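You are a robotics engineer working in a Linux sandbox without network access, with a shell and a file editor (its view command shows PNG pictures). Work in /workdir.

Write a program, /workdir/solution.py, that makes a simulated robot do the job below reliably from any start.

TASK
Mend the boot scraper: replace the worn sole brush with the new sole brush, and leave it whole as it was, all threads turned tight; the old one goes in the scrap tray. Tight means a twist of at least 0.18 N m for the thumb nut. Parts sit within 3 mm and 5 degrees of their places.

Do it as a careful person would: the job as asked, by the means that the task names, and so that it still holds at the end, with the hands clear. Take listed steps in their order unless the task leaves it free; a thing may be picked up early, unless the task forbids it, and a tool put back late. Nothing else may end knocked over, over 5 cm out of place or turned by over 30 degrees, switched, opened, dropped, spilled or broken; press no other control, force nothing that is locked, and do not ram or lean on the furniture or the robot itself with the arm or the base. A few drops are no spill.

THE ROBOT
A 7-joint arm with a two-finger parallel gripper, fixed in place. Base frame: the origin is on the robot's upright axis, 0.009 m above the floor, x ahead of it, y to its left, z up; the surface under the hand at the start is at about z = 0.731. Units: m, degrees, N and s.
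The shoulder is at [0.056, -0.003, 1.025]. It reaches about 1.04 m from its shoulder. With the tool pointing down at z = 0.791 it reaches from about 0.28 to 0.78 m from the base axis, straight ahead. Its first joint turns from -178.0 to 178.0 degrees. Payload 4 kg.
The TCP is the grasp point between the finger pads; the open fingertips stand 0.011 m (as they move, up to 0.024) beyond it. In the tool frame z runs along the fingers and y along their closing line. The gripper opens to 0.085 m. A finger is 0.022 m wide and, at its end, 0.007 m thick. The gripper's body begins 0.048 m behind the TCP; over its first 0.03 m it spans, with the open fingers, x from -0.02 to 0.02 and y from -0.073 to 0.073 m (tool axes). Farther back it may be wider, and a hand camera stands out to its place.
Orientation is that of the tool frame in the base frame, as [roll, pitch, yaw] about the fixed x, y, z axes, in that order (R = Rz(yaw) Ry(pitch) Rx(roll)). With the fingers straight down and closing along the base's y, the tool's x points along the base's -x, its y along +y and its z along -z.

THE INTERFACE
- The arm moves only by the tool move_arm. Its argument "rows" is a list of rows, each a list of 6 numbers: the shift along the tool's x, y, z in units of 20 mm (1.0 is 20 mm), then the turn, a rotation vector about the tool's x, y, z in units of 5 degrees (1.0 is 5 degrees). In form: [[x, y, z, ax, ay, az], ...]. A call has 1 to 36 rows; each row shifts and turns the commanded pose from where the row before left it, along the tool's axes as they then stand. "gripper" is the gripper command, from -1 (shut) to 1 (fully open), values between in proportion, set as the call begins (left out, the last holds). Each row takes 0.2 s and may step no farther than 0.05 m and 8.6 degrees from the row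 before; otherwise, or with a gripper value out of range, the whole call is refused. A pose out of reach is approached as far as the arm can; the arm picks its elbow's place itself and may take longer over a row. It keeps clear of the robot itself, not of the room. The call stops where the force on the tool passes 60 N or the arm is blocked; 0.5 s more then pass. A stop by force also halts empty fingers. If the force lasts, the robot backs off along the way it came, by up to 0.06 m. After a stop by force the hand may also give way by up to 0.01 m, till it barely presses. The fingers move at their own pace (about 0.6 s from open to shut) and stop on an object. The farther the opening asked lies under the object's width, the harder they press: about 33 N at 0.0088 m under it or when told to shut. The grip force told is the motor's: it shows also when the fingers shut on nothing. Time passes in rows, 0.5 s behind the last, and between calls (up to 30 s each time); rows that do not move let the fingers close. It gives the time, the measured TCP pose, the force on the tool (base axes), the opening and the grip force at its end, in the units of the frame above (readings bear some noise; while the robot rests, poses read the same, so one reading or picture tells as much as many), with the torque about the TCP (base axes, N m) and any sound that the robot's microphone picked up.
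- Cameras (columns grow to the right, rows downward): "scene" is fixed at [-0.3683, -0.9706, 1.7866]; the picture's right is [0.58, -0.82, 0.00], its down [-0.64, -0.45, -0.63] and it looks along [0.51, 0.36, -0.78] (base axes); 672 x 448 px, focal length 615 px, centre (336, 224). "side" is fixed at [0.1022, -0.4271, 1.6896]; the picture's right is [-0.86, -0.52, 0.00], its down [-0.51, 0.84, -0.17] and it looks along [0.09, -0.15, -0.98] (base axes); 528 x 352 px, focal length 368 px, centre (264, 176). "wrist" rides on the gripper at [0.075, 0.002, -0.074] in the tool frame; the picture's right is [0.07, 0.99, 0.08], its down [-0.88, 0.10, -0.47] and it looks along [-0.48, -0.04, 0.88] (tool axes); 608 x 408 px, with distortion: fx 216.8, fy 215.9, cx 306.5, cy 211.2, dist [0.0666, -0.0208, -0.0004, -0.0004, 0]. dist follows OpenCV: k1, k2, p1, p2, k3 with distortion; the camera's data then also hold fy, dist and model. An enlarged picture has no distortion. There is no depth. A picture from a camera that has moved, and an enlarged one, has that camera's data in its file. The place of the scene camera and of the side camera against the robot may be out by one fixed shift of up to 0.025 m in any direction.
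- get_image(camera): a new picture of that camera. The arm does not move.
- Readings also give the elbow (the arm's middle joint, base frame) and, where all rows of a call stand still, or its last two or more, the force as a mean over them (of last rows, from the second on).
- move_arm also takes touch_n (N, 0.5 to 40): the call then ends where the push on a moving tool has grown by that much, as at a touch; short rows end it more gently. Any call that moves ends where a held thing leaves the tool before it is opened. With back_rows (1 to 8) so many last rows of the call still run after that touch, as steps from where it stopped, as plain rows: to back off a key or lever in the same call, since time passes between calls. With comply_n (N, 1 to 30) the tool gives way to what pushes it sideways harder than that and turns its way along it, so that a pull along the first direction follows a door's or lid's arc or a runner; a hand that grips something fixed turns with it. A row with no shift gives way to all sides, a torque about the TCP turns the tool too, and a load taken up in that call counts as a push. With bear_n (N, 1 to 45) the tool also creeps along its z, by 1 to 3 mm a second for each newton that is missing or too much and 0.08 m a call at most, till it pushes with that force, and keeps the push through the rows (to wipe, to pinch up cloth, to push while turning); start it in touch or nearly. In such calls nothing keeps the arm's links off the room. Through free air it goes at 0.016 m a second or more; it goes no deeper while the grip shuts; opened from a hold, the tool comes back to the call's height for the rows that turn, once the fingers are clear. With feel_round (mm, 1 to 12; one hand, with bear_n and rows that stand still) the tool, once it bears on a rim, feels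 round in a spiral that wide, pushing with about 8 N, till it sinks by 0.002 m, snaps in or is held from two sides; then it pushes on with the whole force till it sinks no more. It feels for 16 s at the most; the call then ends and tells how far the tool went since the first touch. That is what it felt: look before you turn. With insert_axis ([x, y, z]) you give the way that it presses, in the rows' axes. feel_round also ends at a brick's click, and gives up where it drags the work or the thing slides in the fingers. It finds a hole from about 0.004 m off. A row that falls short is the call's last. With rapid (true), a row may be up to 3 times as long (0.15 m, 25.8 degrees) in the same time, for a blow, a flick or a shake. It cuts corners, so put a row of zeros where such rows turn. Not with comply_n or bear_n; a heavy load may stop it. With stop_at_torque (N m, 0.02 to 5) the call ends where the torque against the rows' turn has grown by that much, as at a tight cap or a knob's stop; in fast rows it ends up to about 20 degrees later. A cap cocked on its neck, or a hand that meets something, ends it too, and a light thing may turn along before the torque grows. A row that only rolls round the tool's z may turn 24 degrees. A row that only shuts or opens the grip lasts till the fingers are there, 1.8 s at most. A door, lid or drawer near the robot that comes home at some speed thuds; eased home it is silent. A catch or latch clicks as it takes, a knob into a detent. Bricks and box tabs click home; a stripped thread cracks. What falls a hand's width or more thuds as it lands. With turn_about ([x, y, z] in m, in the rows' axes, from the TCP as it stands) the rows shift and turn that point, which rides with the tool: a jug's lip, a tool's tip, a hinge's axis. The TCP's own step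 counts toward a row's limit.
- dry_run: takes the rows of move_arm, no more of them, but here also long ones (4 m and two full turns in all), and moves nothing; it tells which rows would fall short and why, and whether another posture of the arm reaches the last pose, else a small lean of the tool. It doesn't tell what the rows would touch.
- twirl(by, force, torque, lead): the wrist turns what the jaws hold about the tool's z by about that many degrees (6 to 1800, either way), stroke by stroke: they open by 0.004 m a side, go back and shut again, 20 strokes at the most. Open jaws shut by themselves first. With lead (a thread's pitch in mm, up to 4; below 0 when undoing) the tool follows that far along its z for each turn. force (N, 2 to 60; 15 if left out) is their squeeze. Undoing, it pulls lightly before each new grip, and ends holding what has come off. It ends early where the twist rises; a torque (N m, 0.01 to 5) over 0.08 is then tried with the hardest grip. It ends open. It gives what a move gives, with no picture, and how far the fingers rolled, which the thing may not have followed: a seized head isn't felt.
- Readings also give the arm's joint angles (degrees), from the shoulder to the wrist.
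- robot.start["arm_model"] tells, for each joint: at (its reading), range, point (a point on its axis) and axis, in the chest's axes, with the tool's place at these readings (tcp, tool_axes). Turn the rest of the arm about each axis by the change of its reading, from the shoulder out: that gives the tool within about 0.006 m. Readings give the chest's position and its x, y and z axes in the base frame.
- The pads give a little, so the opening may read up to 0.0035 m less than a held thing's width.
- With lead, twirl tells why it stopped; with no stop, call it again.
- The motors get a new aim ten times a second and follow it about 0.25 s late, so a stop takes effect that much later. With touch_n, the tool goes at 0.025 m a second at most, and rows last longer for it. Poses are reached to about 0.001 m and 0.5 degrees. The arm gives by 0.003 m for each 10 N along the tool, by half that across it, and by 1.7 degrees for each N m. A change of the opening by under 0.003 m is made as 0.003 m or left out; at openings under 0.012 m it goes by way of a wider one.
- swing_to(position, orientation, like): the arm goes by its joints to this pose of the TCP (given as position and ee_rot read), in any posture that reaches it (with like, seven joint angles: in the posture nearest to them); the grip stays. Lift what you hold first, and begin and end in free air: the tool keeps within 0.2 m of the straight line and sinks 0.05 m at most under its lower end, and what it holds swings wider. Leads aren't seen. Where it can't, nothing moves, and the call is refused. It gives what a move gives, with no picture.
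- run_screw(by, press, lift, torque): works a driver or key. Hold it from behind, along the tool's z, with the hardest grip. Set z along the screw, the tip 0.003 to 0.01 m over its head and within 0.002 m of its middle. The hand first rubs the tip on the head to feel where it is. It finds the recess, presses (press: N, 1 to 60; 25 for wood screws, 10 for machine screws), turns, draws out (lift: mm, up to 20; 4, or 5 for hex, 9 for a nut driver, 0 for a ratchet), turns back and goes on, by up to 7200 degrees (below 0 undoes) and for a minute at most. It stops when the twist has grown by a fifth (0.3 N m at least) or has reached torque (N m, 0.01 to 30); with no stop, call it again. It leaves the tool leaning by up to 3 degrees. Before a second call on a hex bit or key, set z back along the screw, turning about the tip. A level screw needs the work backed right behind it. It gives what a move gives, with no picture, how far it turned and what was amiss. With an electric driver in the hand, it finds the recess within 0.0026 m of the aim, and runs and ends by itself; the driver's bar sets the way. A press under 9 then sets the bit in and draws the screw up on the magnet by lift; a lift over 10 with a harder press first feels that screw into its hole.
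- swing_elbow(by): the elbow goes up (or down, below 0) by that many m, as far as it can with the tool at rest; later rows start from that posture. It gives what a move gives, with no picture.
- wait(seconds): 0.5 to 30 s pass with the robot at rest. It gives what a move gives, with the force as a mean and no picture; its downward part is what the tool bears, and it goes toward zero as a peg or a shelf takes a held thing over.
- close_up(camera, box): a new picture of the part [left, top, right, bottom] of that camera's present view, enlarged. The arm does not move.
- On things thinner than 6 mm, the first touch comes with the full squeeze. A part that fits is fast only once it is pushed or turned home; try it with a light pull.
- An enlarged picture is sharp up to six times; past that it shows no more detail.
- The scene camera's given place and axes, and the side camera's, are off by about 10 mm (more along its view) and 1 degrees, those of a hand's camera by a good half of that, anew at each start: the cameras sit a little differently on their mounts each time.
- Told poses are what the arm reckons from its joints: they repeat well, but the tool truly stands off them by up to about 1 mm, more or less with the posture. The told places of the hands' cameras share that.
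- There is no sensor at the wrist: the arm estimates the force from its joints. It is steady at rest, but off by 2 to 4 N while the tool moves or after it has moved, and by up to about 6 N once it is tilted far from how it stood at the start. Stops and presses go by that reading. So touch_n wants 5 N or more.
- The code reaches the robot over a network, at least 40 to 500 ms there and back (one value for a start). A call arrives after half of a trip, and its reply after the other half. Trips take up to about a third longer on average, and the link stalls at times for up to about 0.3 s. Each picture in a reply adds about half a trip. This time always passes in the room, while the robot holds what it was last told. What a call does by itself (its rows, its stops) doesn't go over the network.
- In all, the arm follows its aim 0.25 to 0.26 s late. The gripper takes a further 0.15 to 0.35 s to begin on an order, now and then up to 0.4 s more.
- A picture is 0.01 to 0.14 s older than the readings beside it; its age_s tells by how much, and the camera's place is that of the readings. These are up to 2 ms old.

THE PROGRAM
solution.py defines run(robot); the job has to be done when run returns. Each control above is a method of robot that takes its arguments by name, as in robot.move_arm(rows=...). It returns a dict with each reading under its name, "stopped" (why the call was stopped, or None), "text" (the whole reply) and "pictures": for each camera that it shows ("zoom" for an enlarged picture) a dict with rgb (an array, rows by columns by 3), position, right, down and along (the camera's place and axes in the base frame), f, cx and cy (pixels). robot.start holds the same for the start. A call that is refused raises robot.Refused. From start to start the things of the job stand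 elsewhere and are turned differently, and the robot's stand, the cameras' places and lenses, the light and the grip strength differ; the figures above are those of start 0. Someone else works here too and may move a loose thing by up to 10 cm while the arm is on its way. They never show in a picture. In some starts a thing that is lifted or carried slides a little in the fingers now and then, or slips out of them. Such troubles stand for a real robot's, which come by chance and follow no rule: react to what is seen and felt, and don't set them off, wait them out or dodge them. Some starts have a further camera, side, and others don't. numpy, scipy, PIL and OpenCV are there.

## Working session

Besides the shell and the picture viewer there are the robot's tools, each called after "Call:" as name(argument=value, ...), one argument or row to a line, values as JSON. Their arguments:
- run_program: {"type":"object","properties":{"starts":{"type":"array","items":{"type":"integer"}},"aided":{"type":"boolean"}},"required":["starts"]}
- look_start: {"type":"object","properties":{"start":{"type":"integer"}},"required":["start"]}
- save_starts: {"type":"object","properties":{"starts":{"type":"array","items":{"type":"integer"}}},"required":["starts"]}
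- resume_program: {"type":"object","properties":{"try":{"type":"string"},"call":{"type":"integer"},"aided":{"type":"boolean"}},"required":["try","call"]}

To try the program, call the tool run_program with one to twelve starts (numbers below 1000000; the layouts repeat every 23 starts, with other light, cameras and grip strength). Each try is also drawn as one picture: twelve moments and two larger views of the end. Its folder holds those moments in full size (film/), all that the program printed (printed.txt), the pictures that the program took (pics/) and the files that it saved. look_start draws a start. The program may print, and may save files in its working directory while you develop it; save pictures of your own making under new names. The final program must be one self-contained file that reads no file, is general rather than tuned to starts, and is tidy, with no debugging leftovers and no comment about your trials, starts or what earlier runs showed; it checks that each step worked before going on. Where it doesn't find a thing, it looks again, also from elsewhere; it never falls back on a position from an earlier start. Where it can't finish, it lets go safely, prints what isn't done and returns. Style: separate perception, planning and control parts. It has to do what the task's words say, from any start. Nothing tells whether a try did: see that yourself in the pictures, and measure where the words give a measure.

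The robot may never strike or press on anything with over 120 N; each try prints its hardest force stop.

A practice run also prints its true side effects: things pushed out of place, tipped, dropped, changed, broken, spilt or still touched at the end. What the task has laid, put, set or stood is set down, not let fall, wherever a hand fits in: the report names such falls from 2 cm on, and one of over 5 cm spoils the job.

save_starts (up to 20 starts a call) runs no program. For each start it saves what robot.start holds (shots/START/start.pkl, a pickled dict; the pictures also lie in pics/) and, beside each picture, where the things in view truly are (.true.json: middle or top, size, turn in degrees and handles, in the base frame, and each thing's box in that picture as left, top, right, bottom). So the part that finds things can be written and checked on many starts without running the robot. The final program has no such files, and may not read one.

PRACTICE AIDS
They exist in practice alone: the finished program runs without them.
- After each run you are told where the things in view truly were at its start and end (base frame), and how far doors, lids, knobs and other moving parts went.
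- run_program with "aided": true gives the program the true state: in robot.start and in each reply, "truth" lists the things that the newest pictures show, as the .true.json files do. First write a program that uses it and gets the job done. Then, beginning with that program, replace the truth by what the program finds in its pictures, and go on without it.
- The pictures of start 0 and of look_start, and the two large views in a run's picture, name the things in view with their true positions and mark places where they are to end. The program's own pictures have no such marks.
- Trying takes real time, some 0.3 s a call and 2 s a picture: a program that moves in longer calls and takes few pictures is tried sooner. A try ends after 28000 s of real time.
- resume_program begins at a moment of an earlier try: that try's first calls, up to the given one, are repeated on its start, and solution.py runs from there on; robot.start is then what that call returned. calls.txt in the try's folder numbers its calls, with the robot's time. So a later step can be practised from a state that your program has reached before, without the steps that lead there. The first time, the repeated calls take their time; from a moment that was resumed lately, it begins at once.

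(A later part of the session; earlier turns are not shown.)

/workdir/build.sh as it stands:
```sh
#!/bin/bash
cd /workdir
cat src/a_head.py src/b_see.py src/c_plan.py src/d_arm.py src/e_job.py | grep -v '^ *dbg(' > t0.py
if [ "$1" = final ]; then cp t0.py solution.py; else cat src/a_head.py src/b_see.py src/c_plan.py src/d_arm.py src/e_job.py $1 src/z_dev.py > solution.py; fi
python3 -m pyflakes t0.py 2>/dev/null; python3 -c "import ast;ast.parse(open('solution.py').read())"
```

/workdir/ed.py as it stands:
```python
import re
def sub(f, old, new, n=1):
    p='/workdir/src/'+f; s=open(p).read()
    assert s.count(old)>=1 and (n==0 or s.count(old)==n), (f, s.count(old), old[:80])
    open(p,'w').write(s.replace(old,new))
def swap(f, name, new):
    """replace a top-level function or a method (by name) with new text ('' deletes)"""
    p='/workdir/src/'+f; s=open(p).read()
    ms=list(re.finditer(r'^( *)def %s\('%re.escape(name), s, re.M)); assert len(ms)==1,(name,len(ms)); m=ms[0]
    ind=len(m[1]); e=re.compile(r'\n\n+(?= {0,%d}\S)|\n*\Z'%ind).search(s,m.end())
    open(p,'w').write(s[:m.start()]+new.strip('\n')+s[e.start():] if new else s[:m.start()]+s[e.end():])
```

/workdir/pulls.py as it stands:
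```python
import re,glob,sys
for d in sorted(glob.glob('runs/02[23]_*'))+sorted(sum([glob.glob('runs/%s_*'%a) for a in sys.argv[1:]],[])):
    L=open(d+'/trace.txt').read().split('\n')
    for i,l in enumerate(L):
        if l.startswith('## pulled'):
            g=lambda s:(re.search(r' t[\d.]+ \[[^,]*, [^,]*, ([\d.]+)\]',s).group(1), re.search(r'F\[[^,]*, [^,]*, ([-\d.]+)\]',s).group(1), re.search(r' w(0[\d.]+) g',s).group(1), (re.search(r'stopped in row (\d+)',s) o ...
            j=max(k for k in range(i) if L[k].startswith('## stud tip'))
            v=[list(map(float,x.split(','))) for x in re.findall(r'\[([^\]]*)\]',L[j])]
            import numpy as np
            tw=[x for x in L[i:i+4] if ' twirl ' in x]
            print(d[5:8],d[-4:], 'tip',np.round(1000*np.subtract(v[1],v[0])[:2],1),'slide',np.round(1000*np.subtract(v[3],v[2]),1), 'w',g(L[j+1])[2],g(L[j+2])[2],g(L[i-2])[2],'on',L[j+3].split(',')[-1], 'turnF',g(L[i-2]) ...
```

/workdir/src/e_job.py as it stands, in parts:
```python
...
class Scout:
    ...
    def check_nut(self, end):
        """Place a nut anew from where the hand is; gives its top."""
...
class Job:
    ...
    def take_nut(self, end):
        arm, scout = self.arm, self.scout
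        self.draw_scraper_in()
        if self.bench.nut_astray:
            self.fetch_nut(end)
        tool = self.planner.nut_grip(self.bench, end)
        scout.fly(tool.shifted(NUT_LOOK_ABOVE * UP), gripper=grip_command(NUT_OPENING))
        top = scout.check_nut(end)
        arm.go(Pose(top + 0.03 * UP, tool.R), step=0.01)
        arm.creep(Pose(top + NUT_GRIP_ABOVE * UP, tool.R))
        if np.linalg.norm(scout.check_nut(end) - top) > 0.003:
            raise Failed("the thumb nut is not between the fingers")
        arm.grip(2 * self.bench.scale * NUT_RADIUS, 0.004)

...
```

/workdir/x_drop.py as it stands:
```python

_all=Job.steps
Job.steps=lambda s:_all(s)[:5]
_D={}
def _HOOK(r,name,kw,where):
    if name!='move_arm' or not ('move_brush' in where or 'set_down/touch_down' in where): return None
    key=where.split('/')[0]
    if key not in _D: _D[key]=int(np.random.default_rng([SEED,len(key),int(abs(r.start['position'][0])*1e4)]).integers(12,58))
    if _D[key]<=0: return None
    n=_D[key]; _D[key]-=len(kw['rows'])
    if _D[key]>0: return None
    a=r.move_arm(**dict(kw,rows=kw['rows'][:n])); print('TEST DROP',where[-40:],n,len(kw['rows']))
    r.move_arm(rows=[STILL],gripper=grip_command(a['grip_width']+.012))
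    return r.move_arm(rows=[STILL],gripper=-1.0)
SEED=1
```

```bash
cd /workdir && python pulls.py 028 | cut -c1-200; grep -n "Could not" -B12 runs/028_start2301/trace.txt | sed -e 's/ M\[[^]]*\]//' -e 's/, /,/g' | cut -c1-220
```

```text
022 1150 tip [-0.1  0.5] slide [ 0.4 -0.3  0. ] w 0.0269 0.0269 0.0269 on  -0.0009] turnF 5.3 - pull F -7.5 row -  0.0001 from -0.0023 rolled: 750.0'
022 1150 tip [0.8 1. ] slide [0.1 0.2 0. ] w 0.0281 0.0281 0.0281 on  -0.0007] turnF 6.0 - pull F -3.0 row 14  0.0 from -0.0021 rolled: 780.0'
022 1151 tip [0.3 0.8] slide [-0.3 -0.1  0. ] w 0.0261 0.0261 0.0261 on  0.0007] turnF 5.5 - pull F -4.2 row -  0.0 from -0.0021 rolled: 750.0'
022 1151 tip [ 1.4 -0.4] slide [0.  0.1 0. ] w 0.0265 0.0261 0.0261 on  -0.0033] turnF 4.7 - pull F 1.4 row 15  0.0 from -0.0042 rolled: 780.0'
022 1152 tip [0.4 0.2] slide [0.2 0.3 0. ] w 0.0273 0.0273 0.0273 on  -0.0001] turnF 6.2 - pull F -7.1 row -  0.0001 from -0.0014 rolled: 740.0'
022 1152 tip [-0.3  0.6] slide [-0.3 -0.2  0. ] w 0.0279 0.0279 0.0276 on  -0.0002] turnF 4.0 - pull F -0.8 row 14  0.0 from -0.0017 rolled: 780.0'
022 1154 tip [ 0.2 -0.9] slide [-0.2  0.4  0. ] w 0.0267 0.0267 0.0267 on  -0.0015] turnF 4.3 - pull F -3.0 row -  0.0 from -0.0027 rolled: 910.0'
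022 1154 tip [0.5 0.3] slide [-0.1  0.1  0. ] w 0.0264 0.0264 0.0264 on  -0.0023] turnF 5.8 - pull F -1.8 row 15  0.0 from -0.0033 rolled: 770.0'
022 1155 tip [0.1 0.3] slide [0.6 0.1 0. ] w 0.0276 0.0276 0.0276 on  -0.0024] turnF 4.1 - pull F -5.2 row -  0.0 from -0.0036 rolled: 920.0'
022 1155 tip [ 1.1 -0.5] slide [ 0.1 -0.1  0. ] w 0.0285 0.0276 0.0276 on  -0.0015] turnF 4.6 - pull F -1.1 row 15  0.0 from -0.0027 rolled: 780.0'
022 1156 tip [0.4 0.6] slide [-0.7  0.2  0. ] w 0.0281 0.0281 0.0281 on  -0.0011] turnF 5.2 - pull F -3.1 row -  0.0 from -0.002 rolled: 740.0'
022 1156 tip [-0.2  1.1] slide [-0.8  0.5  0. ] w 0.0281 0.0281 0.0281 on  -0.0011] turnF 4.7 - pull F 1.0 row 14  0.0 from -0.0022 rolled: 780.0'
022 1157 tip [ 0.  -0.2] slide [ 0.1 -0.2  0. ] w 0.0279 0.0276 0.0276 on  -0.0026] turnF 4.8 - pull F -6.5 row -  0.0 from -0.004 rolled: 920.0'
022 1157 tip [ 0.1 -0.3] slide [0.1 0.2 0. ] w 0.0279 0.0273 0.0273 on  -0.0041] turnF 4.7 - pull F -5.6 row -  0.0 from -0.0051 rolled: 770.0'
022 1158 tip [-0.4 -0.2] slide [-1.   0.3  0. ] w 0.0285 0.0276 0.0276 on  0.0002] turnF 5.3 - pull F 0.5 row -  0.0019 from 0.0007 rolled: 930.0'
022 1158 tip [0.6 0.7] slide [0.9 0.4 0. ] w 0.0276 0.0276 0.0276 on  -0.0016] turnF 4.9 - pull F 0.9 row 15  0.0 from -0.0027 rolled: 770.0'
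022 1159 tip [1.7 0.6] slide [-0.5 -0.6  0. ] w 0.028 0.028 0.028 on  -0.0017] turnF 4.8 - pull F -0.2 row 14  0.0 from -0.0027 rolled: 740.0'
022 1159 tip [0.7 1.2] slide [-0.7  0.   0. ] w 0.028 0.028 0.028 on  -0.0017] turnF 5.4 - pull F 0.7 row 11  0.0 from -0.0029 rolled: 770.0'
022 1160 tip [0.2 0.3] slide [-0.4  0.4  0. ] w 0.0263 0.0263 0.0263 on  -0.0015] turnF 4.4 - pull F -2.2 row -  0.0 from -0.0026 rolled: 910.0'
022 1160 tip [0.3 0.6] slide [-0.2  0.   0. ] w 0.0263 0.0263 0.0259 on  -0.0016] turnF 4.9 - pull F -2.3 row 15  0.0 from -0.0028 rolled: 750.0'
022 1161 tip [0.5 0.2] slide [0.9 0.3 0. ] w 0.0267 0.0267 0.0267 on  -0.0035] turnF 5.3 - pull F -3.6 row -  0.0001 from -0.0047 rolled: 750.0'
022 1161 tip [2.3 0.8] slide [-0.2 -0.3  0. ] w 0.0265 0.0265 0.0265 on  -0.0026] turnF 3.9 - pull F 1.2 row -  0.005 from -0.0026 NO
022 1161 tip [2.3 0.4] slide [-0.4  0.1  0. ] w 0.0267 0.0267 0.0267 on  -0.0038] turnF 5.9 - pull F 1.5 row 13  0.0 from -0.0048 rolled: 780.0'
023 1162 tip [-0.1  0.1] slide [0.7 0.  0. ] w 0.0276 0.0276 0.0276 on  -0.0005] turnF 4.5 - pull F -3.3 row -  0.0 from -0.0016 rolled: 910.0'
023 1162 tip [0.5 0.7] slide [ 0.3 -0.5  0. ] w 0.0284 0.0284 0.0284 on  -0.0006] turnF 3.4 - pull F 1.9 row 12  0.0 from -0.0015 rolled: 770.0'
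023 1163 tip [-1.7  1.2] slide [-0.3 -0.1  0. ] w 0.0269 0.0265 0.0265 on  -0.0041] turnF 3.7 - pull F 3.0 row 12  0.0 from -0.0046 rolled: 750.0'
023 1163 tip [ 0.2 -0.8] slide [-0.4 -0.4  0. ] w 0.0261 0.0261 0.0261 on  -0.0033] turnF 3.8 - pull F 1.3 row 13  0.0 from -0.0039 rolled: 780.0'
023 1164 tip [0.3 1. ] slide [ 0.1 -0.4  0. ] w 0.0275 0.0275 0.0275 on  -0.0011] turnF 6.1 - pull F -5.8 row -  0.0001 from -0.0024 rolled: 730.0'
023 1164 tip [-0.2  1.3] slide [ 0.1 -0.1  0. ] w 0.0279 0.0279 0.0275 on  -0.0008] turnF 6.4 - pull F -1.4 row 15  0.0 from -0.0021 rolled: 770.0'
023 1165 tip [-0.3  0.2] slide [ 0.3 -0.1  0. ] w 0.0281 0.0281 0.0277 on  -0.0016] turnF 5.1 - pull F -6.2 row -  0.0001 from -0.0028 rolled: 750.0'
023 1165 tip [-0.3  1.1] slide [-0.2  0.   0. ] w 0.0281 0.0281 0.0281 on  -0.0014] turnF 3.5 - pull F -2.3 row 15  0.0001 from -0.0025 rolled: 780.0'
023 1166 tip [-0.3 -0.3] slide [-0.2  0.3  0. ] w 0.0269 0.0269 0.0269 on  -0.0022] turnF 3.9 - pull F 0.7 row -  0.0044 from -0.0021 NO
023 1166 tip [-0.3 -0.7] slide [0.6 0.  0. ] w 0.0272 0.0269 0.0269 on  -0.003] turnF 3.9 - pull F -4.9 row -  0.0001 from -0.0042 rolled: 910.0'
023 1166 tip [-0.2 -0.2] slide [-0.1  0.   0. ] w 0.0269 0.0269 0.0269 on  -0.0019] turnF 5.1 - pull F 1.8 row 12  0.0 from -0.005 rolled: 760.0'
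023 1167 tip [-0.2  0.8] slide [-0.1 -0.3  0. ] w 0.0272 0.0272 0.0272 on  -0.0016] turnF 4.2 - pull F -3.0 row -  0.0 from -0.0029 rolled: 920.0'
023 1167 tip [0.2 0. ] slide [-0.1 -0.7  0. ] w 0.0279 0.0276 0.0272 on  -0.0013] turnF 2.9 - pull F -1.1 row 13  0.0 from -0.0024 rolled: 770.0'
023 1168 tip [0.  0.6] slide [ 0.  -0.1  0. ] w 0.026 0.026 0.026 on  -0.0006] turnF 4.7 - pull F -7.2 row -  0.0001 from -0.0017 rolled: 910.0'
023 1168 tip [0.3 0.4] slide [0.5 0.2 0. ] w 0.026 0.026 0.026 on  -0.0012] turnF 3.6 - pull F -6.0 row -  0.0 from -0.0025 rolled: 760.0'
023 1169 tip [-0.3  0.9] slide [-0.8  0.1  0. ] w 0.0266 0.0263 0.0263 on  0.0012] turnF 5.0 - pull F -3.1 row -  0.0 from -0.0029 rolled: 730.0'
023 1169 tip [1.2 0.8] slide [0.2 0.5 0. ] w 0.0274 0.0274 0.0274 on  -0.0005] turnF 4.6 - pull F 0.2 row 12  0.0 from -0.0014 rolled: 770.0'
023 1170 tip [-0.6  0. ] slide [-0.3  0.2  0. ] w 0.0268 0.0268 0.0268 on  -0.0031] turnF 5.5 - pull F -4.8 row -  0.0 from -0.0042 rolled: 750.0'
023 1170 tip [-1.1 -0.1] slide [ 0.3 -0.3  0. ] w 0.0265 0.0265 0.0265 on  -0.0035] turnF 4.4 - pull F -9.0 row -  0.0001 from -0.0045 rolled: 770.0'
023 1171 tip [-1.  -0.5] slide [-0.7  0.   0. ] w 0.0289 0.0289 0.0289 on  -0.0033] turnF 1.2 20 pull F -1.7 row 11  0.0 from -0.004 rolled: 880.0'
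023 1171 tip [-1. -1.] slide [-0.7  0.   0. ] w 0.0284 0.0284 0.0281 on  -0.0034] turnF 4.4 - pull F -0.5 row 14  0.0001 from -0.0044 rolled: 770.0'
023 1172 tip [0.5 0.7] slide [0.1 0.1 0. ] w 0.0281 0.0281 0.0281 on  -0.0008] turnF 4.0 - pull F -3.8 row -  0.0 from -0.0018 rolled: 750.0'
023 1172 tip [-0.7  0.7] slide [ 0.3 -0.1  0. ] w 0.0281 0.0281 0.0281 on  0.0004] turnF 5.0 - pull F -8.0 row -  0.0 from -0.0007 rolled: 780.0'
023 1176 tip [0.1 1.4] slide [-1.   0.2  0. ] w 0.0266 0.0274 0.0274 on  -0.0016] turnF 5.9 - pull F -0.8 row -  0.0008 from -0.0019 rolled: 0.0'
028 2300 tip [0.6 0.8] slide [-0.2 -0.4  0. ] w 0.0269 0.0269 0.0269 on  -0.0009] turnF 5.2 - pull F -1.2 row 24  0.0 from -0.002 rolled: 750.0'
028 2300 tip [0.8 0.3] slide [-0.3  0.5  0. ] w 0.0271 0.0269 0.0269 on  -0.0014] turnF 3.8 - pull F -0.1 row 17  0.0 from -0.0028 rolled: 780.0'
028 2301 tip [0.6 0.2] slide [ 0.3 -0.2  0. ] w 0.0269 0.0269 0.0269 on  -0.001] turnF 3.3 - pull F -4.1 row 18  0.0 from -0.0021 rolled: 750.0'
028 2301 tip [-0.1  1.4] slide [0.5 0.  0. ] w 0.0259 0.0259 0.0259 on  -0.0008] turnF 5.7 - pull F -1.2 row 18  0.0 from -0.0019 rolled: 780.0'
028 2302 tip [0.2 1.8] slide [-0.2  0.3  0. ] w 0.0274 0.0274 0.0274 on  -0.0017] turnF 5.2 - pull F 1.5 row 23  0.0 from -0.003 rolled: 920.0'
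028 2302 tip [-0.6  0.3] slide [0.2 0.1 0. ] w 0.0281 0.0281 0.0281 on  0.0011] turnF 3.4 - pull F -3.8 row 16  0.0 from -0.0012 rolled: 770.0'
028 2303 tip [-0.1 -0.3] slide [-0.1  0.1  0. ] w 0.0265 0.0265 0.0265 on  -0.0033] turnF 4.7 - pull F -2.8 row 24  0.0 from -0.0042 rolled: 730.0'
028 2303 tip [1.  1.2] slide [ 0.4 -0.1  0. ] w 0.0265 0.0265 0.0265 on  -0.0025] turnF 6.7 - pull F 0.6 row 19  0.0001 from -0.0035 rolled: 760.0'
028 2304 tip [-0.9  0.8] slide [ 1.2 -0.4  0. ] w 0.0269 0.0269 0.0265 on  -0.0025] turnF 4.6 - pull F 0.4 row 25  0.0 from -0.0037 rolled: 730.0'
028 2304 tip [0.4 0. ] slide [-0.1 -0.3  0. ] w 0.0265 0.0265 0.0265 on  -0.0025] turnF 4.7 - pull F -1.8 row 16  0.0001 from -0.004 rolled: 770.0'
028 2305 tip [0.4 0.3] slide [-0.1 -0.2  0. ] w 0.0276 0.0276 0.0276 on  -0.002] turnF 5.1 - pull F -1.8 row 17  0.0 from -0.0026 rolled: 920.0'
028 2305 tip [-0.5  0.6] slide [0.3 0.  0. ] w 0.0276 0.0276 0.0276 on  -0.0019] turnF 3.5 - pull F -2.0 row 14  0.0001 from -0.0028 rolled: 770.0'
028 2306 tip [-0.4  0.1] slide [0.2 0.  0. ] w 0.028 0.028 0.028 on  -0.0009] turnF 4.6 - pull F 0.4 row -  0.0095 from -0.001 NO
028 2306 tip [-0.4 -0.1] slide [ 0.5 -0.2  0. ] w 0.028 0.028 0.028 on  -0.0013] turnF 5.9 - pull F 1.9 row 19  -0.0001 from -0.0024 rolled: 740.0'
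028 2306 tip [ 0.9 -0.2] slide [ 0.3 -0.5  0. ] w 0.028 0.028 0.028 on  -0.001] turnF 6.2 - pull F 0.2 row 13  0.0 from -0.0024 rolled: 780.0'
028 2307 tip [0.6 0.7] slide [-0.7 -0.2  0. ] w 0.0281 0.0276 0.0276 on  -0.0031] turnF 3.8 - pull F -1.5 row 25  -0.0001 from -0.0041 rolled: 910.0'
028 2307 tip [0.  1.6] slide [ 0.2 -0.1  0. ] w 0.0271 0.0271 0.0271 on  -0.003] turnF 3.5 - pull F -2.1 row 15  0.0 from -0.0042 rolled: 770.0'
028 2308 tip [0.  0.5] slide [-0.7  0.   0. ] w 0.028 0.028 0.028 on  -0.0019] turnF 3.9 - pull F -1.1 row 15  0.0 from -0.003 rolled: 750.0'
028 2308 tip [-0.4  0.7] slide [0.1 0.1 0. ] w 0.0276 0.0276 0.0276 on  -0.0021] turnF 5.4 - pull F 0.6 row 13  0.0 from -0.0031 rolled: 770.0'
028 2309 tip [0.  1.3] slide [-0.3 -0.1  0. ] w 0.0281 0.0277 0.0277 on  0.0] turnF 5.3 - pull F -2.9 row -  0.0074 from -0.0004 NO
028 2309 tip [-0.1  1.2] slide [-0.6  0.2  0. ] w 0.0281 0.0277 0.0277 on  -0.0001] turnF 5.4 - pull F -2.0 row -  0.008 from 0.0001 NO
028 2309 tip [0.4 0.9] slide [-0.3  0.3  0. ] w 0.0271 0.0271 0.0271 on  -0.0021] turnF 3.8 - pull F -1.4 row 22  0.0 from -0.0034 rolled: 920.0'
028 2309 tip [-0.6  0.2] slide [ 0.7 -0.1  0. ] w 0.0281 0.0281 0.0281 on  -0.0017] turnF 5.3 - pull F -2.5 row 17  0.0001 from -0.0028 rolled: 770.0'
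028 2310 tip [0.8 0.3] slide [0.8 0.2 0. ] w 0.026 0.026 0.026 on  -0.0011] turnF 4.0 - pull F -0.7 row 29  0.0001 from -0.0023 rolled: 910.0'
028 2310 tip [0.4 0.5] slide [0.5 0.4 0. ] w 0.026 0.026 0.026 on  -0.0019] turnF 3.8 - pull F -3.0 row 18  0.0 from -0.0029 rolled: 750.0'
028 2311 tip [-0.7  0.9] slide [ 0.  -0.3  0. ] w 0.0269 0.0265 0.026 on  -0.0022] turnF 4.4 - pull F -2.9 row 25  0.0 from -0.0047 rolled: 930.0'
028 2311 tip [ 0.7 -0.7] slide [-0.2 -0.3  0. ] w 0.0265 0.026 0.026 on  -0.0026] turnF 4.9 - pull F -1.5 row 19  0.0 from -0.004 rolled: 770.0'
38-@@ take off the near thumb nut
39-32 w37 remove_nut/take_nut/draw_scraper_in/check_plate/look_down/fly/travel/send move_arm {'rows': 19} t41.7 [0.2199,-0.4663,0.9084] [-179.7,-20.2,-72.5] F[0.2,1.4,-1.1] w0.0851 g0.1 j[-60,22,14,112,-12,27,10] 
40-33 w38 remove_nut/take_nut/draw_scraper_in/check_plate/look_down/look_past/look get_image {'camera': 'wrist'}
41-## update_plate P[0.23,-0.5424,0.7316] r[0.0,0.0,-37.59] 0.0 P[0.2299,-0.5421,0.7316] r[0.0,0.0,-37.6]
42-34 w39 remove_nut/take_nut/fly/travel/send move_arm {'rows': 8,'gripper': 0.082} t44.4 [0.1559,-0.485,0.8819] [179.9,0.1,-38.0] F[1.5,0.4,-0.7] w0.0464 g0.0 j[-75,34,6,91,-4,55,44] 
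43-35 w40 remove_nut/take_nut/fly/travel/send move_arm {'rows': 6} t46.3 [0.1559,-0.485,0.8206] [179.9,0.1,-37.5] F[0.5,1.8,0.1] w0.0464 g0.0 j[-76,40,5,95,-4,46,45] 
44-36 w41 remove_nut/take_nut/check_nut/nut_top/zoom close_up {'camera': 'wrist','box': [223,197,325,265]}
45-## nut top [0.1559,-0.485,0.7758] [0.1551,-0.4843,0.774]
46-37 w41 remove_nut/take_nut/send move_arm {'rows': 2} t47.9 [0.1558,-0.4852,0.8058] [179.9,0.1,-37.5] F[0.5,1.4,-0.2] w0.0464 g0.0 j[-76,41,5,95,-5,44,45] 
47-38 w43 remove_nut/take_nut/creep/send move_arm {'rows': 7,'touch_n': 8} t50.0 [0.1563,-0.4852,0.7848] [179.9,0.1,-37.5] F[1.2,1.9,1.0] w0.0464 g0.1 j[-76,43,5,96,-5,41,46] 
48-39 w43 remove_nut/take_nut/check_nut/nut_top/zoom close_up {'camera': 'wrist','box': [218,227,323,297]}
49-## nut top [0.156,-0.4851,0.7758] [0.1549,-0.4836,0.7731]
50:Could not take off the near thumb nut: the thumb nut is not between the fingers.
```

```bash
cd /workdir && python - <<'E'
from ed import *
sub('e_job.py','if np.linalg.norm(scout.check_nut(end) - top) > 0.003:','if np.linalg.norm((scout.check_nut(end) - top)[:2]) > 0.003:')
E
sed -i 's/^SEED=1/SEED=3/' x_drop.py; ./build.sh x_drop.py; python -c "import solution"
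```

```text
(no output)
```

Call:
run_program(
  starts=[1,3,6,9,10,13,14,16,18,20],
  aided=true,
)

```text
start 1: the program ran to its end; ended at 888 s after 250 calls; force stops 0; side effects: scrap tray was pushed out of place; picture: runs/029_start1/film.png
truly, at the start (base frame, m): boot scraper middle [0.23, -0.543, 0.779], turned -128.0 degrees; new sole brush middle [0.143, -0.673, 0.753], turned -120.0 degrees; thumb nut middle [0.155, -0.484, 0.766], turned -2.0 degrees; thumb nut middle [0.305, -0.601, 0.767], turned 173.0 degrees; worn sole brush middle [0.23, -0.543, 0.76], turned -128.0 degrees; scrap tray top [0.356, -0.379, 0.736], turned -119.0 degrees; scrap tray middle [0.356, -0.379, 0.746], turned -119.0 degrees; long stud middle [0.475, -0.147, 0.756], turned -107.0 degrees; short stud middle [0.488, -0.104, 0.753], turned -107.0 degrees; cricket shoe middle [0.646, -0.138, 0.831], turned -127.0 degrees
truly, at the end (base frame, m): boot scraper middle [0.23, -0.543, 0.779], turned -128.0 degrees; new sole brush middle [0.143, -0.673, 0.753], turned -120.0 degrees; thumb nut middle [0.114, -0.541, 0.749], turned -150.0 degrees; thumb nut middle [0.26, -0.655, 0.749], turned -157.0 degrees; worn sole brush middle [0.325, -0.392, 0.753], turned 65.0 degrees; scrap tray top [0.397, -0.32, 0.736], turned -130.0 degrees
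TEST DROP lay_brush/set_down/carry/move_brush/send 6 12
Could not lay the worn brush in the scrap tray: the thing slipped out of the fingers.
Could not lay the worn brush in the scrap tray: the brush was not found.
Could not lay the worn brush in the scrap tray: the brush was not found.
Could not lay the worn brush in the scrap tray: the brush was not found.
Could not lay the worn brush in the scrap tray: the brush was not found.
Could not lay the worn brush in the scrap tray: the brush was not found.
Could not lay the worn brush in the scrap tray: the brush was not found.
Could not lay the worn brush in the scrap tray: the brush was not found.
Not done: lay the worn brush in the scrap tray; seat the new brush on the studs.
wall 903 s, 249 calls

start 3: the program ran to its end; ended at 704 s after 205 calls; force stops 0; side effects: none; picture: runs/029_start3/film.png
truly, at the start (base frame, m): boot scraper middle [0.289, -0.597, 0.794], turned -120.0 degrees; new sole brush middle [0.145, -0.723, 0.767], turned -138.0 degrees; thumb nut middle [0.205, -0.549, 0.781], turned 43.0 degrees; thumb nut middle [0.372, -0.646, 0.781], turned -19.0 degrees; worn sole brush middle [0.289, -0.597, 0.775], turned -120.0 degrees; scrap tray top [0.422, -0.429, 0.75], turned -112.0 degrees
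truly, at the end (base frame, m): boot scraper middle [0.289, -0.597, 0.794], turned -120.0 degrees; new sole brush middle [0.288, -0.598, 0.775], turned -120.0 degrees; thumb nut middle [0.243, -0.488, 0.764], turned 80.0 degrees; thumb nut middle [0.406, -0.584, 0.764], turned -170.0 degrees; worn sole brush middle [0.424, -0.43, 0.771], turned -111.0 degrees; scrap tray top [0.422, -0.429, 0.75], turned -112.0 degrees; scrap tray middle [0.422, -0.429, 0.76], turned -112.0 degrees; nozzle middle [0.232, -0.893, 0.781], turned -137.0 degrees; drip cup middle [0.032, -0.877, 0.756], turned -75.0 degrees; air tube middle [0.137, -0.956, 0.821], turned -104.0 degrees; leaflet middle [0.541, -0.831, 0.88], turned -116.0 degrees; long stud middle [0.397, -0.148, 0.769], turned -125.0 degrees
TEST DROP lay_brush/set_down/carry/move_brush/send 19 23
Could not lay the worn brush in the scrap tray: the thing slipped out of the fingers.
TEST DROP h/lower_onto_studs/carry/move_brush/send 19 24
Could not seat the new brush on the studs: the thing slipped out of the fingers.
The boot scraper is mended.
wall 721 s, 202 calls

start 6: the program ran to its end; ended at 709 s after 210 calls; force stops 0; side effects: none; picture: runs/029_start6/film.png
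truly, at the start (base frame, m): boot scraper middle [0.5, -0.368, 0.797], turned -109.0 degrees; new sole brush middle [0.489, -0.587, 0.769], turned 81.0 degrees; thumb nut middle [0.404, -0.335, 0.785], turned -114.0 degrees; thumb nut middle [0.596, -0.402, 0.784], turned -161.0 degrees; worn sole brush middle [0.5, -0.368, 0.777], turned -109.0 degrees; scrap tray top [0.532, -0.157, 0.751], turned -97.0 degrees; scrap tray middle [0.532, -0.157, 0.761], turned -97.0 degrees; long stud middle [0.457, 0.135, 0.77], turned -112.0 degrees; cricket shoe middle [0.637, 0.178, 0.845], turned -98.0 degrees; short stud middle [0.474, 0.177, 0.768], turned -112.0 degrees
truly, at the end (base frame, m): boot scraper middle [0.5, -0.368, 0.797], turned -109.0 degrees; new sole brush middle [0.5, -0.368, 0.777], turned 71.0 degrees; thumb nut middle [0.38, -0.407, 0.765], turned -93.0 degrees; thumb nut middle [0.57, -0.474, 0.765], turned 62.0 degrees; worn sole brush middle [0.532, -0.158, 0.773], turned -97.0 degrees; scrap tray top [0.532, -0.157, 0.751], turned -97.0 degrees; scrap tray middle [0.532, -0.157, 0.761], turned -97.0 degrees; leaflet middle [0.836, -0.312, 0.874], turned -93.0 degrees; nozzle middle [0.498, -0.753, 0.786], turned -147.0 degrees
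TEST DROP lay_brush/set_down/carry/move_brush/send 20 24
Could not lay the worn brush in the scrap tray: the thing slipped out of the fingers.
TEST DROP w_brush/lower_onto_studs/move_brush/send 12 15
Could not seat the new brush on the studs: the thing slipped out of the fingers.
The boot scraper is mended.
wall 738 s, 207 calls

start 9: the program ran to its end; ended at 847 s after 236 calls; force stops 0; side effects: none; picture: runs/029_start9/film.png
truly, at the start (base frame, m): boot scraper middle [0.137, -0.597, 0.781], turned -155.0 degrees; new sole brush middle [-0.008, -0.727, 0.754], turned 38.0 degrees; thumb nut middle [0.096, -0.507, 0.768], turned -155.0 degrees; thumb nut middle [0.179, -0.687, 0.768], turned -155.0 degrees; worn sole brush middle [0.137, -0.597, 0.762], turned -155.0 degrees; scrap tray top [0.334, -0.481, 0.736], turned -153.0 degrees; scrap tray middle [0.334, -0.481, 0.746], turned -153.0 degrees; cricket shoe middle [0.664, -0.295, 0.831], turned -142.0 degrees; long stud middle [0.519, -0.159, 0.756], turned -170.0 degrees; short stud middle [0.563, -0.151, 0.753], turned -170.0 degrees
truly, at the end (base frame, m): boot scraper middle [0.137, -0.597, 0.781], turned -155.0 degrees; new sole brush middle [0.137, -0.598, 0.762], turned 25.0 degrees; thumb nut middle [0.029, -0.541, 0.75], turned -131.0 degrees; thumb nut middle [0.111, -0.717, 0.75], turned -122.0 degrees; worn sole brush middle [0.332, -0.482, 0.758], turned -153.0 degrees; scrap tray top [0.334, -0.481, 0.736], turned -153.0 degrees; scrap tray middle [0.334, -0.481, 0.746], turned -153.0 degrees; drip cup middle [-0.117, -0.773, 0.742], turned -120.0 degrees; nozzle middle [0.001, -0.863, 0.767], turned -115.0 degrees; leaflet middle [0.373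, -0.783, 0.867], turned -143.0 degrees; air tube middle [-0.095, -0.882, 0.808], turned -139.0 degrees; felt filter middle [-0.235, -0.79, 0.742], turned -86.0 degrees
TEST DROP lay_brush/set_down/carry/move_brush/send 5 14
Could not lay the worn brush in the scrap tray: the arm did not get to its pose.
TEST DROP h/lower_onto_studs/carry/move_brush/send 10 13
Could not seat the new brush on the studs: the thing slipped out of the fingers.
The boot scraper is mended.
wall 812 s, 233 calls

start 10: the program ran to its end; ended at 633 s after 215 calls; force stops 0; side effects: none; picture: runs/029_start10/film.png
truly, at the start (base frame, m): boot scraper middle [0.514, -0.496, 0.776], turned -72.0 degrees; new sole brush middle [0.472, -0.733, 0.75], turned -88.0 degrees; thumb nut middle [0.425, -0.525, 0.765], turned 143.0 degrees; thumb nut middle [0.604, -0.468, 0.765], turned 104.0 degrees; worn sole brush middle [0.514, -0.496, 0.758], turned -72.0 degrees; scrap tray top [0.562, -0.262, 0.734], turned -116.0 degrees
truly, at the end (base frame, m): boot scraper middle [0.514, -0.496, 0.776], turned -72.0 degrees; new sole brush middle [0.514, -0.496, 0.758], turned -72.0 degrees; thumb nut middle [0.447, -0.59, 0.747], turned 177.0 degrees; thumb nut middle [0.581, -0.402, 0.747], turned -62.0 degrees; worn sole brush middle [0.562, -0.262, 0.754], turned -116.0 degrees; scrap tray top [0.562, -0.261, 0.734], turned -116.0 degrees; nozzle middle [0.557, -0.8, 0.766], turned -144.0 degrees; scrap tray middle [0.562, -0.261, 0.743], turned -116.0 degrees; drip cup middle [0.417, -0.838, 0.738], turned -138.0 degrees; felt filter middle [0.334, -0.888, 0.739], turned -128.0 degrees; air tube middle [0.607, -0.865, 0.805], turned -139.0 degrees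; leaflet middle [0.818, -0.518, 0.867], turned -104.0 degrees
TEST DROP brush/lay_brush/set_down/touch_down/send 1 27
Could not lay the worn brush in the scrap tray: the thing slipped out of the fingers.
TEST DROP brush/lay_brush/set_down/touch_down/send 12 14
Could not seat the new brush on the studs: no touch was felt.
The boot scraper is mended.
wall 619 s, 212 calls

start 13: the program ran to its end; ended at 677 s after 227 calls; force stops 0; side effects: none; picture: runs/029_start13/film.png
truly, at the start (base frame, m): boot scraper middle [0.32, 0.47, 0.793], turned -38.0 degrees; new sole brush middle [0.612, 0.406, 0.767], turned -46.0 degrees; thumb nut middle [0.261, 0.395, 0.78], turned 92.0 degrees; thumb nut middle [0.378, 0.545, 0.78], turned -38.0 degrees; worn sole brush middle [0.32, 0.47, 0.774], turned -38.0 degrees; scrap tray top [0.186, 0.625, 0.75], turned -37.0 degrees; scrap tray middle [0.186, 0.625, 0.759], turned -37.0 degrees; long stud middle [-0.062, 0.724, 0.769], turned 1.0 degrees
truly, at the end (base frame, m): boot scraper middle [0.32, 0.47, 0.793], turned -38.0 degrees; new sole brush middle [0.32, 0.47, 0.774], turned -38.0 degrees; thumb nut middle [0.206, 0.439, 0.763], turned 86.0 degrees; thumb nut middle [0.433, 0.501, 0.763], turned -9.0 degrees; worn sole brush middle [0.187, 0.626, 0.771], turned -36.0 degrees; scrap tray top [0.187, 0.624, 0.75], turned -36.0 degrees; scrap tray middle [0.187, 0.624, 0.759], turned -36.0 degrees; drip cup middle [0.627, 0.25, 0.755], turned -49.0 degrees; nozzle middle [0.67, 0.32, 0.78], turned 13.0 degrees; leaflet middle [0.463, 0.778, 0.876], turned -49.0 degrees
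TEST DROP brush/lay_brush/set_down/touch_down/send 6 27
Could not lay the worn brush in the scrap tray: the thing slipped out of the fingers.
TEST DROP h/lower_onto_studs/carry/move_brush/send 4 17
Could not seat the new brush on the studs: the thing slipped out of the fingers.
Could not seat the new brush on the studs: something is in the fingers' way.
The boot scraper is mended.
wall 698 s, 224 calls

start 14: the program ran to its end; ended at 799 s after 253 calls; force stops 0; side effects: none; picture: runs/029_start14/film.png
truly, at the start (base frame, m): boot scraper middle [0.524, -0.42, 0.789], turned -121.0 degrees; new sole brush middle [0.403, -0.606, 0.761], turned -86.0 degrees; thumb nut middle [0.438, -0.367, 0.777], turned 63.0 degrees; thumb nut middle [0.61, -0.472, 0.777], turned -6.0 degrees; worn sole brush middle [0.524, -0.42, 0.769], turned -121.0 degrees; scrap tray top [0.547, -0.22, 0.744], turned -120.0 degrees; long stud middle [0.565, 0.022, 0.763], turned -86.0 degrees; short stud middle [0.562, 0.067, 0.76], turned -86.0 degrees; short stud middle [0.559, 0.111, 0.76], turned -86.0 degrees; stud holder middle [0.559, 0.111, 0.748], turned -86.0 degrees; long stud middle [0.556, 0.156, 0.763], turned -86.0 degrees; cricket shoe middle [0.701, 0.121, 0.838], turned -103.0 degrees
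truly, at the end (base frame, m): boot scraper middle [0.516, -0.414, 0.789], turned -121.0 degrees; new sole brush middle [0.516, -0.414, 0.769], turned -122.0 degrees; thumb nut middle [0.393, -0.426, 0.757], turned -83.0 degrees; thumb nut middle [0.64, -0.403, 0.757], turned 11.0 degrees; worn sole brush middle [0.548, -0.22, 0.765], turned -120.0 degrees; scrap tray top [0.547, -0.22, 0.744], turned -120.0 degrees; scrap tray middle [0.547, -0.22, 0.754], turned -120.0 degrees; nozzle middle [0.444, -0.704, 0.776], turned -46.0 degrees; leaflet middle [0.843, -0.414, 0.868], turned -114.0 degrees; long stud middle [0.565, 0.022, 0.763], turned -86.0 degrees; air tube middle [0.498, -0.78, 0.815], turned -111.0 degrees; drip cup middle [0.35, -0.784, 0.748], turned -123.0 degrees
TEST DROP lay_brush/set_down/carry/move_brush/send 12 12
Could not lay the worn brush in the scrap tray: the thing slipped out of the fingers.
TEST DROP h/lower_onto_studs/carry/move_brush/send 13 16
Could not seat the new brush on the studs: the thing slipped out of the fingers.
The boot scraper is mended.
wall 769 s, 250 calls

start 16: the program ran to its end; ended at 762 s after 208 calls; force stops 0; side effects: none; picture: runs/029_start16/film.png
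truly, at the start (base frame, m): boot scraper middle [0.546, -0.427, 0.79], turned -79.0 degrees; new sole brush middle [0.568, -0.631, 0.763], turned 81.0 degrees; thumb nut middle [0.45, -0.446, 0.776], turned -79.0 degrees; thumb nut middle [0.641, -0.409, 0.776], turned 6.0 degrees; worn sole brush middle [0.546, -0.427, 0.771], turned -79.0 degrees; scrap tray top [0.571, -0.201, 0.746], turned -99.0 degrees
truly, at the end (base frame, m): boot scraper middle [0.546, -0.427, 0.79], turned -79.0 degrees; new sole brush middle [0.545, -0.428, 0.771], turned 101.0 degrees; thumb nut middle [0.438, -0.376, 0.759], turned -45.0 degrees; thumb nut middle [0.627, -0.341, 0.759], turned 26.0 degrees; worn sole brush middle [0.574, -0.198, 0.767], turned -98.0 degrees; scrap tray top [0.571, -0.196, 0.746], turned -99.0 degrees; scrap tray middle [0.571, -0.196, 0.755], turned -99.0 degrees; nozzle middle [0.566, -0.797, 0.778], turned -46.0 degrees; drip cup middle [0.494, -0.844, 0.75], turned -139.0 degrees; leaflet middle [0.882, -0.419, 0.877], turned -99.0 degrees; air tube middle [0.675, -0.823, 0.817], turned -127.0 degrees
TEST DROP lay_brush/set_down/carry/move_brush/send 10 15
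Could not lay the worn brush in the scrap tray: the thing slipped out of the fingers.
Could not lay the worn brush in the scrap tray: the thing slipped out of the fingers.
TEST DROP w_brush/lower_onto_studs/move_brush/send 4 5
The boot scraper is mended.
wall 746 s, 205 calls

start 18: the program ran to its end; ended at 813 s after 223 calls; force stops 0; side effects: none; picture: runs/029_start18/film.png
truly, at the start (base frame, m): boot scraper middle [0.537, -0.429, 0.792], turned -95.0 degrees; new sole brush middle [0.417, -0.615, 0.766], turned -88.0 degrees; thumb nut middle [0.442, -0.421, 0.779], turned -95.0 degrees; thumb nut middle [0.631, -0.437, 0.779], turned -95.0 degrees; worn sole brush middle [0.537, -0.429, 0.773], turned -95.0 degrees; scrap tray top [0.492, -0.225, 0.749], turned -96.0 degrees; scrap tray middle [0.492, -0.225, 0.758], turned -96.0 degrees; long stud middle [0.442, 0.005, 0.768], turned -69.0 degrees; short stud middle [0.426, 0.047, 0.766], turned -69.0 degrees
truly, at the end (base frame, m): boot scraper middle [0.527, -0.426, 0.792], turned -95.0 degrees; new sole brush middle [0.527, -0.426, 0.773], turned -95.0 degrees; thumb nut middle [0.429, -0.488, 0.762], turned -78.0 degrees; thumb nut middle [0.628, -0.363, 0.762], turned 111.0 degrees; worn sole brush middle [0.492, -0.224, 0.769], turned -96.0 degrees; scrap tray middle [0.492, -0.225, 0.758], turned -96.0 degrees; leaflet middle [0.787, -0.494, 0.877], turned -92.0 degrees; nozzle middle [0.483, -0.767, 0.78], turned -59.0 degrees; air tube middle [0.528, -0.827, 0.82], turned -93.0 degrees; drip cup middle [0.45, -0.848, 0.753], turned -54.0 degrees
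TEST DROP lay_brush/set_down/carry/move_brush/send 20 23
Could not lay the worn brush in the scrap tray: the thing slipped out of the fingers.
TEST DROP h/lower_onto_studs/carry/move_brush/send 5 14
Could not seat the new brush on the studs: the thing slipped out of the fingers.
The boot scraper is mended.
wall 812 s, 220 calls

start 20: the program ran to its end; ended at 574 s after 181 calls; force stops 0; side effects: none; picture: runs/029_start20/film.png
truly, at the start (base frame, m): boot scraper middle [0.447, 0.447, 0.787], turned -91.0 degrees; new sole brush middle [0.633, 0.21, 0.76], turned 85.0 degrees; thumb nut middle [0.351, 0.448, 0.774], turned 134.0 degrees; thumb nut middle [0.543, 0.446, 0.774], turned -91.0 degrees; worn sole brush middle [0.447, 0.447, 0.768], turned -91.0 degrees; scrap tray top [0.46, 0.64, 0.743], turned -89.0 degrees
truly, at the end (base frame, m): boot scraper middle [0.447, 0.447, 0.787], turned -91.0 degrees; new sole brush middle [0.448, 0.448, 0.768], turned 89.0 degrees; thumb nut middle [0.353, 0.518, 0.757], turned -14.0 degrees; thumb nut middle [0.542, 0.375, 0.757], turned 122.0 degrees; worn sole brush middle [0.46, 0.639, 0.764], turned -89.0 degrees; scrap tray top [0.46, 0.64, 0.743], turned -89.0 degrees; scrap tray middle [0.46, 0.64, 0.753], turned -89.0 degrees; nozzle middle [0.615, 0.132, 0.777], turned -33.0 degrees; leaflet middle [0.8, 0.514, 0.866], turned -87.0 degrees; long stud middle [0.378, 0.891, 0.763], turned -93.0 degrees
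TEST DROP brush/lay_brush/set_down/touch_down/send 22 28
TEST DROP h/lower_onto_studs/carry/move_brush/send 14 24
Could not seat the new brush on the studs: the thing slipped out of the fingers.
The boot scraper is mended.
wall 580 s, 178 calls
```

```bash
cd /workdir && ls && cat build.sh && wc -l src/* && grep -n "## stray\|## match\|not found" runs/029_start1/trace.txt | head -60
```

```text
build.sh
cases.pkl
data.py
devlib.py
e1.py
e2.py
e3.py
e4.py
e5.py
ed.py
key.sh
mc.pkl
mc.py
mkstate.py
mont.py
n1.py
n2.py
n3.py
n4.py
nutcases.pkl
nutcases.py
nutdata.py
off.py
old
others.pkl
p1.py
pics
pulls.py
refit.py
runs
shots
solution.py
src
start0
strays.py
summ.py
t0.py
t1.py
t10.py
t11.py
t2.py
t3.py
t4.py
t5.py
t6.py
t7.py
t8.py
t9.py
tr.sh
v
x1.py
x_common.py
x_drop.py
x_nut.py
x_nutdata.py
x_tmp.py
#!/bin/bash
cd /workdir
cat src/a_head.py src/b_see.py src/c_plan.py src/d_arm.py src/e_job.py | grep -v '^ *dbg(' > t0.py
if [ "$1" = final ]; then cp t0.py solution.py; else cat src/a_head.py src/b_see.py src/c_plan.py src/d_arm.py src/e_job.py $1 src/z_dev.py > solution.py; fi
python3 -m pyflakes t0.py 2>/dev/null; python3 -c "import ast;ast.parse(open('solution.py').read())"
  324 src/a_head.py
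  582 src/b_see.py
  277 src/c_plan.py
  188 src/d_arm.py
  578 src/e_job.py
   71 src/z_dev.py
 2020 total
118:## match [0.8109, 0.5053, 0.4584, 0.1373, 0.0515]
147:## stray [0.2987, -0.4531, 0.7318] P[0.1415, -0.2516, 0.8218] r[18.31, 54.51, -30.06] P[0.2296, -0.5427, 0.7318] r[0.0, 0.0, -37.86] P[0.3557, -0.3798, 0.7318] r[0.0, 0.0, -29.0] P[0.1477, -0.6818, 0.7318] r[0.0, 0.0, -30.0] [-0.0925, -0.0695, 0.026] [0.0922, -0.0702, 0.026]
148:## match [0.1442, -0.2811, 0.0198, 0.0162, -0.1048]
157:## stray [0.2296, -0.5427, 0.7318] P[0.3956, -0.6941, 0.8135] r[86.66, -52.42, 147.08] P[0.2296, -0.5427, 0.7318] r[0.0, 0.0, -37.86] P[0.3557, -0.3798, 0.7318] r[0.0, 0.0, -29.0] P[0.1477, -0.6818, 0.7318] r[0.0, 0.0, -30.0] [-0.0925, -0.0695, 0.026] [0.0922, -0.0702, 0.026]
158:## match [0.1789, -1.6105, -0.0244, -0.4234, -0.4093]
159:Could not lay the worn brush in the scrap tray: the brush was not found.
177:## stray [0.2987, -0.4531, 0.7318] P[0.237, -0.3439, 0.7597] r[-177.14, 14.82, 150.27] P[0.2296, -0.5429, 0.7318] r[0.0, 0.0, -37.87] P[0.3557, -0.3798, 0.7318] r[0.0, 0.0, -29.0] P[0.1477, -0.6818, 0.7318] r[0.0, 0.0, -30.0] [-0.0925, -0.0695, 0.026] [0.0922, -0.0702, 0.026]
178:## match [0.4676, 0.1455, 0.6965, 0.0825, 0.0937]
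187:## stray [0.2296, -0.5429, 0.7318] P[0.4455, -0.7261, 0.7695] r[-111.88, 42.72, -35.54] P[0.2296, -0.5429, 0.7318] r[0.0, 0.0, -37.87] P[0.3557, -0.3798, 0.7318] r[0.0, 0.0, -29.0] P[0.1477, -0.6818, 0.7318] r[0.0, 0.0, -30.0] [-0.0925, -0.0695, 0.026] [0.0922, -0.0702, 0.026]
188:## match [0.2392, -0.0444, -1.09, -0.2774, -0.3443]
189:Could not lay the worn brush in the scrap tray: the brush was not found.
205:## stray [0.2987, -0.4531, 0.7318] P[0.2325, -0.3427, 0.7525] r[175.54, 16.75, 150.94] P[0.2294, -0.5428, 0.7318] r[0.0, 0.0, -37.86] P[0.3557, -0.3798, 0.7318] r[0.0, 0.0, -29.0] P[0.1477, -0.6818, 0.7318] r[0.0, 0.0, -30.0] [-0.0925, -0.0695, 0.026] [0.0922, -0.0702, 0.026]
206:## match [0.4519, 0.1387, 0.69, 0.0808, 0.0932]
215:## stray [0.2294, -0.5428, 0.7318] P[0.4046, -0.6991, 0.8043] r[88.36, -51.02, 147.92] P[0.2294, -0.5428, 0.7318] r[0.0, 0.0, -37.86] P[0.3557, -0.3798, 0.7318] r[0.0, 0.0, -29.0] P[0.1477, -0.6818, 0.7318] r[0.0, 0.0, -30.0] [-0.0925, -0.0695, 0.026] [0.0922, -0.0702, 0.026]
216:## match [0.1909, -1.455, -0.0192, -0.4094, -0.3989]
217:Could not lay the worn brush in the scrap tray: the brush was not found.
235:## stray [0.2987, -0.4531, 0.7318] P[0.231, -0.3466, 0.7626] r[163.21, 12.44, 151.63] P[0.2295, -0.5428, 0.7318] r[0.0, 0.0, -37.84] P[0.3557, -0.3798, 0.7318] r[0.0, 0.0, -29.0] P[0.1477, -0.6818, 0.7318] r[0.0, 0.0, -30.0] [-0.0925, -0.0695, 0.026] [0.0922, -0.0702, 0.026]
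236:## match [0.4154, 0.1105, 0.6768, 0.015, 0.079]
245:## stray [0.2295, -0.5428, 0.7318] P[0.4073, -0.7011, 0.8014] r[-91.14, 50.94, -32.64] P[0.2295, -0.5428, 0.7318] r[0.0, 0.0, -37.84] P[0.3557, -0.3798, 0.7318] r[0.0, 0.0, -29.0] P[0.1477, -0.6818, 0.7318] r[0.0, 0.0, -30.0] [-0.0925, -0.0695, 0.026] [0.0922, -0.0702, 0.026]
246:## match [0.2254, -0.0034, -1.4021, -0.3656, -0.3959]
247:Could not lay the worn brush in the scrap tray: the brush was not found.
263:## stray [0.2987, -0.4531, 0.7317] P[0.1417, -0.2488, 0.8183] r[20.47, 53.35, -31.9] P[0.2295, -0.5426, 0.7317] r[0.0, 0.0, -37.86] P[0.3557, -0.3798, 0.7318] r[0.0, 0.0, -29.0] P[0.1477, -0.6818, 0.7318] r[0.0, 0.0, -30.0] [-0.0925, -0.0695, 0.026] [0.0922, -0.0702, 0.026]
264:## match [0.1349, -0.2621, -0.0044, 0.0289, -0.1126]
273:## stray [0.2295, -0.5426, 0.7317] P[0.4315, -0.7163, 0.7765] r[98.51, -46.22, 147.69] P[0.2295, -0.5426, 0.7317] r[0.0, 0.0, -37.86] P[0.3557, -0.3798, 0.7318] r[0.0, 0.0, -29.0] P[0.1477, -0.6818, 0.7318] r[0.0, 0.0, -30.0] [-0.0925, -0.0695, 0.026] [0.0922, -0.0702, 0.026]
274:## match [0.1982, -1.1755, -0.0222, -0.3893, -0.2688]
275:Could not lay the worn brush in the scrap tray: the brush was not found.
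293:## stray [0.2987, -0.4531, 0.7317] P[0.1464, -0.2486, 0.8262] r[-17.66, -56.19, 145.99] P[0.2295, -0.5429, 0.7317] r[0.0, 0.0, -37.86] P[0.3557, -0.3798, 0.7318] r[0.0, 0.0, -29.0] P[0.1477, -0.6818, 0.7318] r[0.0, 0.0, -30.0] [-0.0925, -0.0695, 0.026] [0.0922, -0.0702, 0.026]
294:## match [0.1318, 0.014, -0.3105, -0.0292, -0.0113]
303:## stray [0.2295, -0.5429, 0.7317] P[0.4344, -0.7178, 0.7785] r[103.28, -45.93, 147.13] P[0.2295, -0.5429, 0.7317] r[0.0, 0.0, -37.86] P[0.3557, -0.3798, 0.7318] r[0.0, 0.0, -29.0] P[0.1477, -0.6818, 0.7318] r[0.0, 0.0, -30.0] [-0.0925, -0.0695, 0.026] [0.0922, -0.0702, 0.026]
304:## match [0.2029, -1.1506, -0.0417, -0.38, -0.2819]
305:Could not lay the worn brush in the scrap tray: the brush was not found.
321:## stray [0.2987, -0.4531, 0.7317] P[0.1392, -0.2493, 0.8202] r[17.87, 52.47, -31.34] P[0.2297, -0.5426, 0.7317] r[0.0, 0.0, -37.86] P[0.3557, -0.3798, 0.7318] r[0.0, 0.0, -29.0] P[0.1477, -0.6818, 0.7318] r[0.0, 0.0, -30.0] [-0.0925, -0.0695, 0.026] [0.0922, -0.0702, 0.026]
322:## match [0.156, -0.2404, 0.001, 0.0428, -0.1105]
331:## stray [0.2297, -0.5426, 0.7317] P[0.3984, -0.6951, 0.8118] r[88.9, -52.09, 147.59] P[0.2297, -0.5426, 0.7317] r[0.0, 0.0, -37.86] P[0.3557, -0.3798, 0.7318] r[0.0, 0.0, -29.0] P[0.1477, -0.6818, 0.7318] r[0.0, 0.0, -30.0] [-0.0925, -0.0695, 0.026] [0.0922, -0.0702, 0.026]
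332:## match [0.2064, -1.5571, -0.0067, -0.4171, -0.4044]
333:Could not lay the worn brush in the scrap tray: the brush was not found.
```

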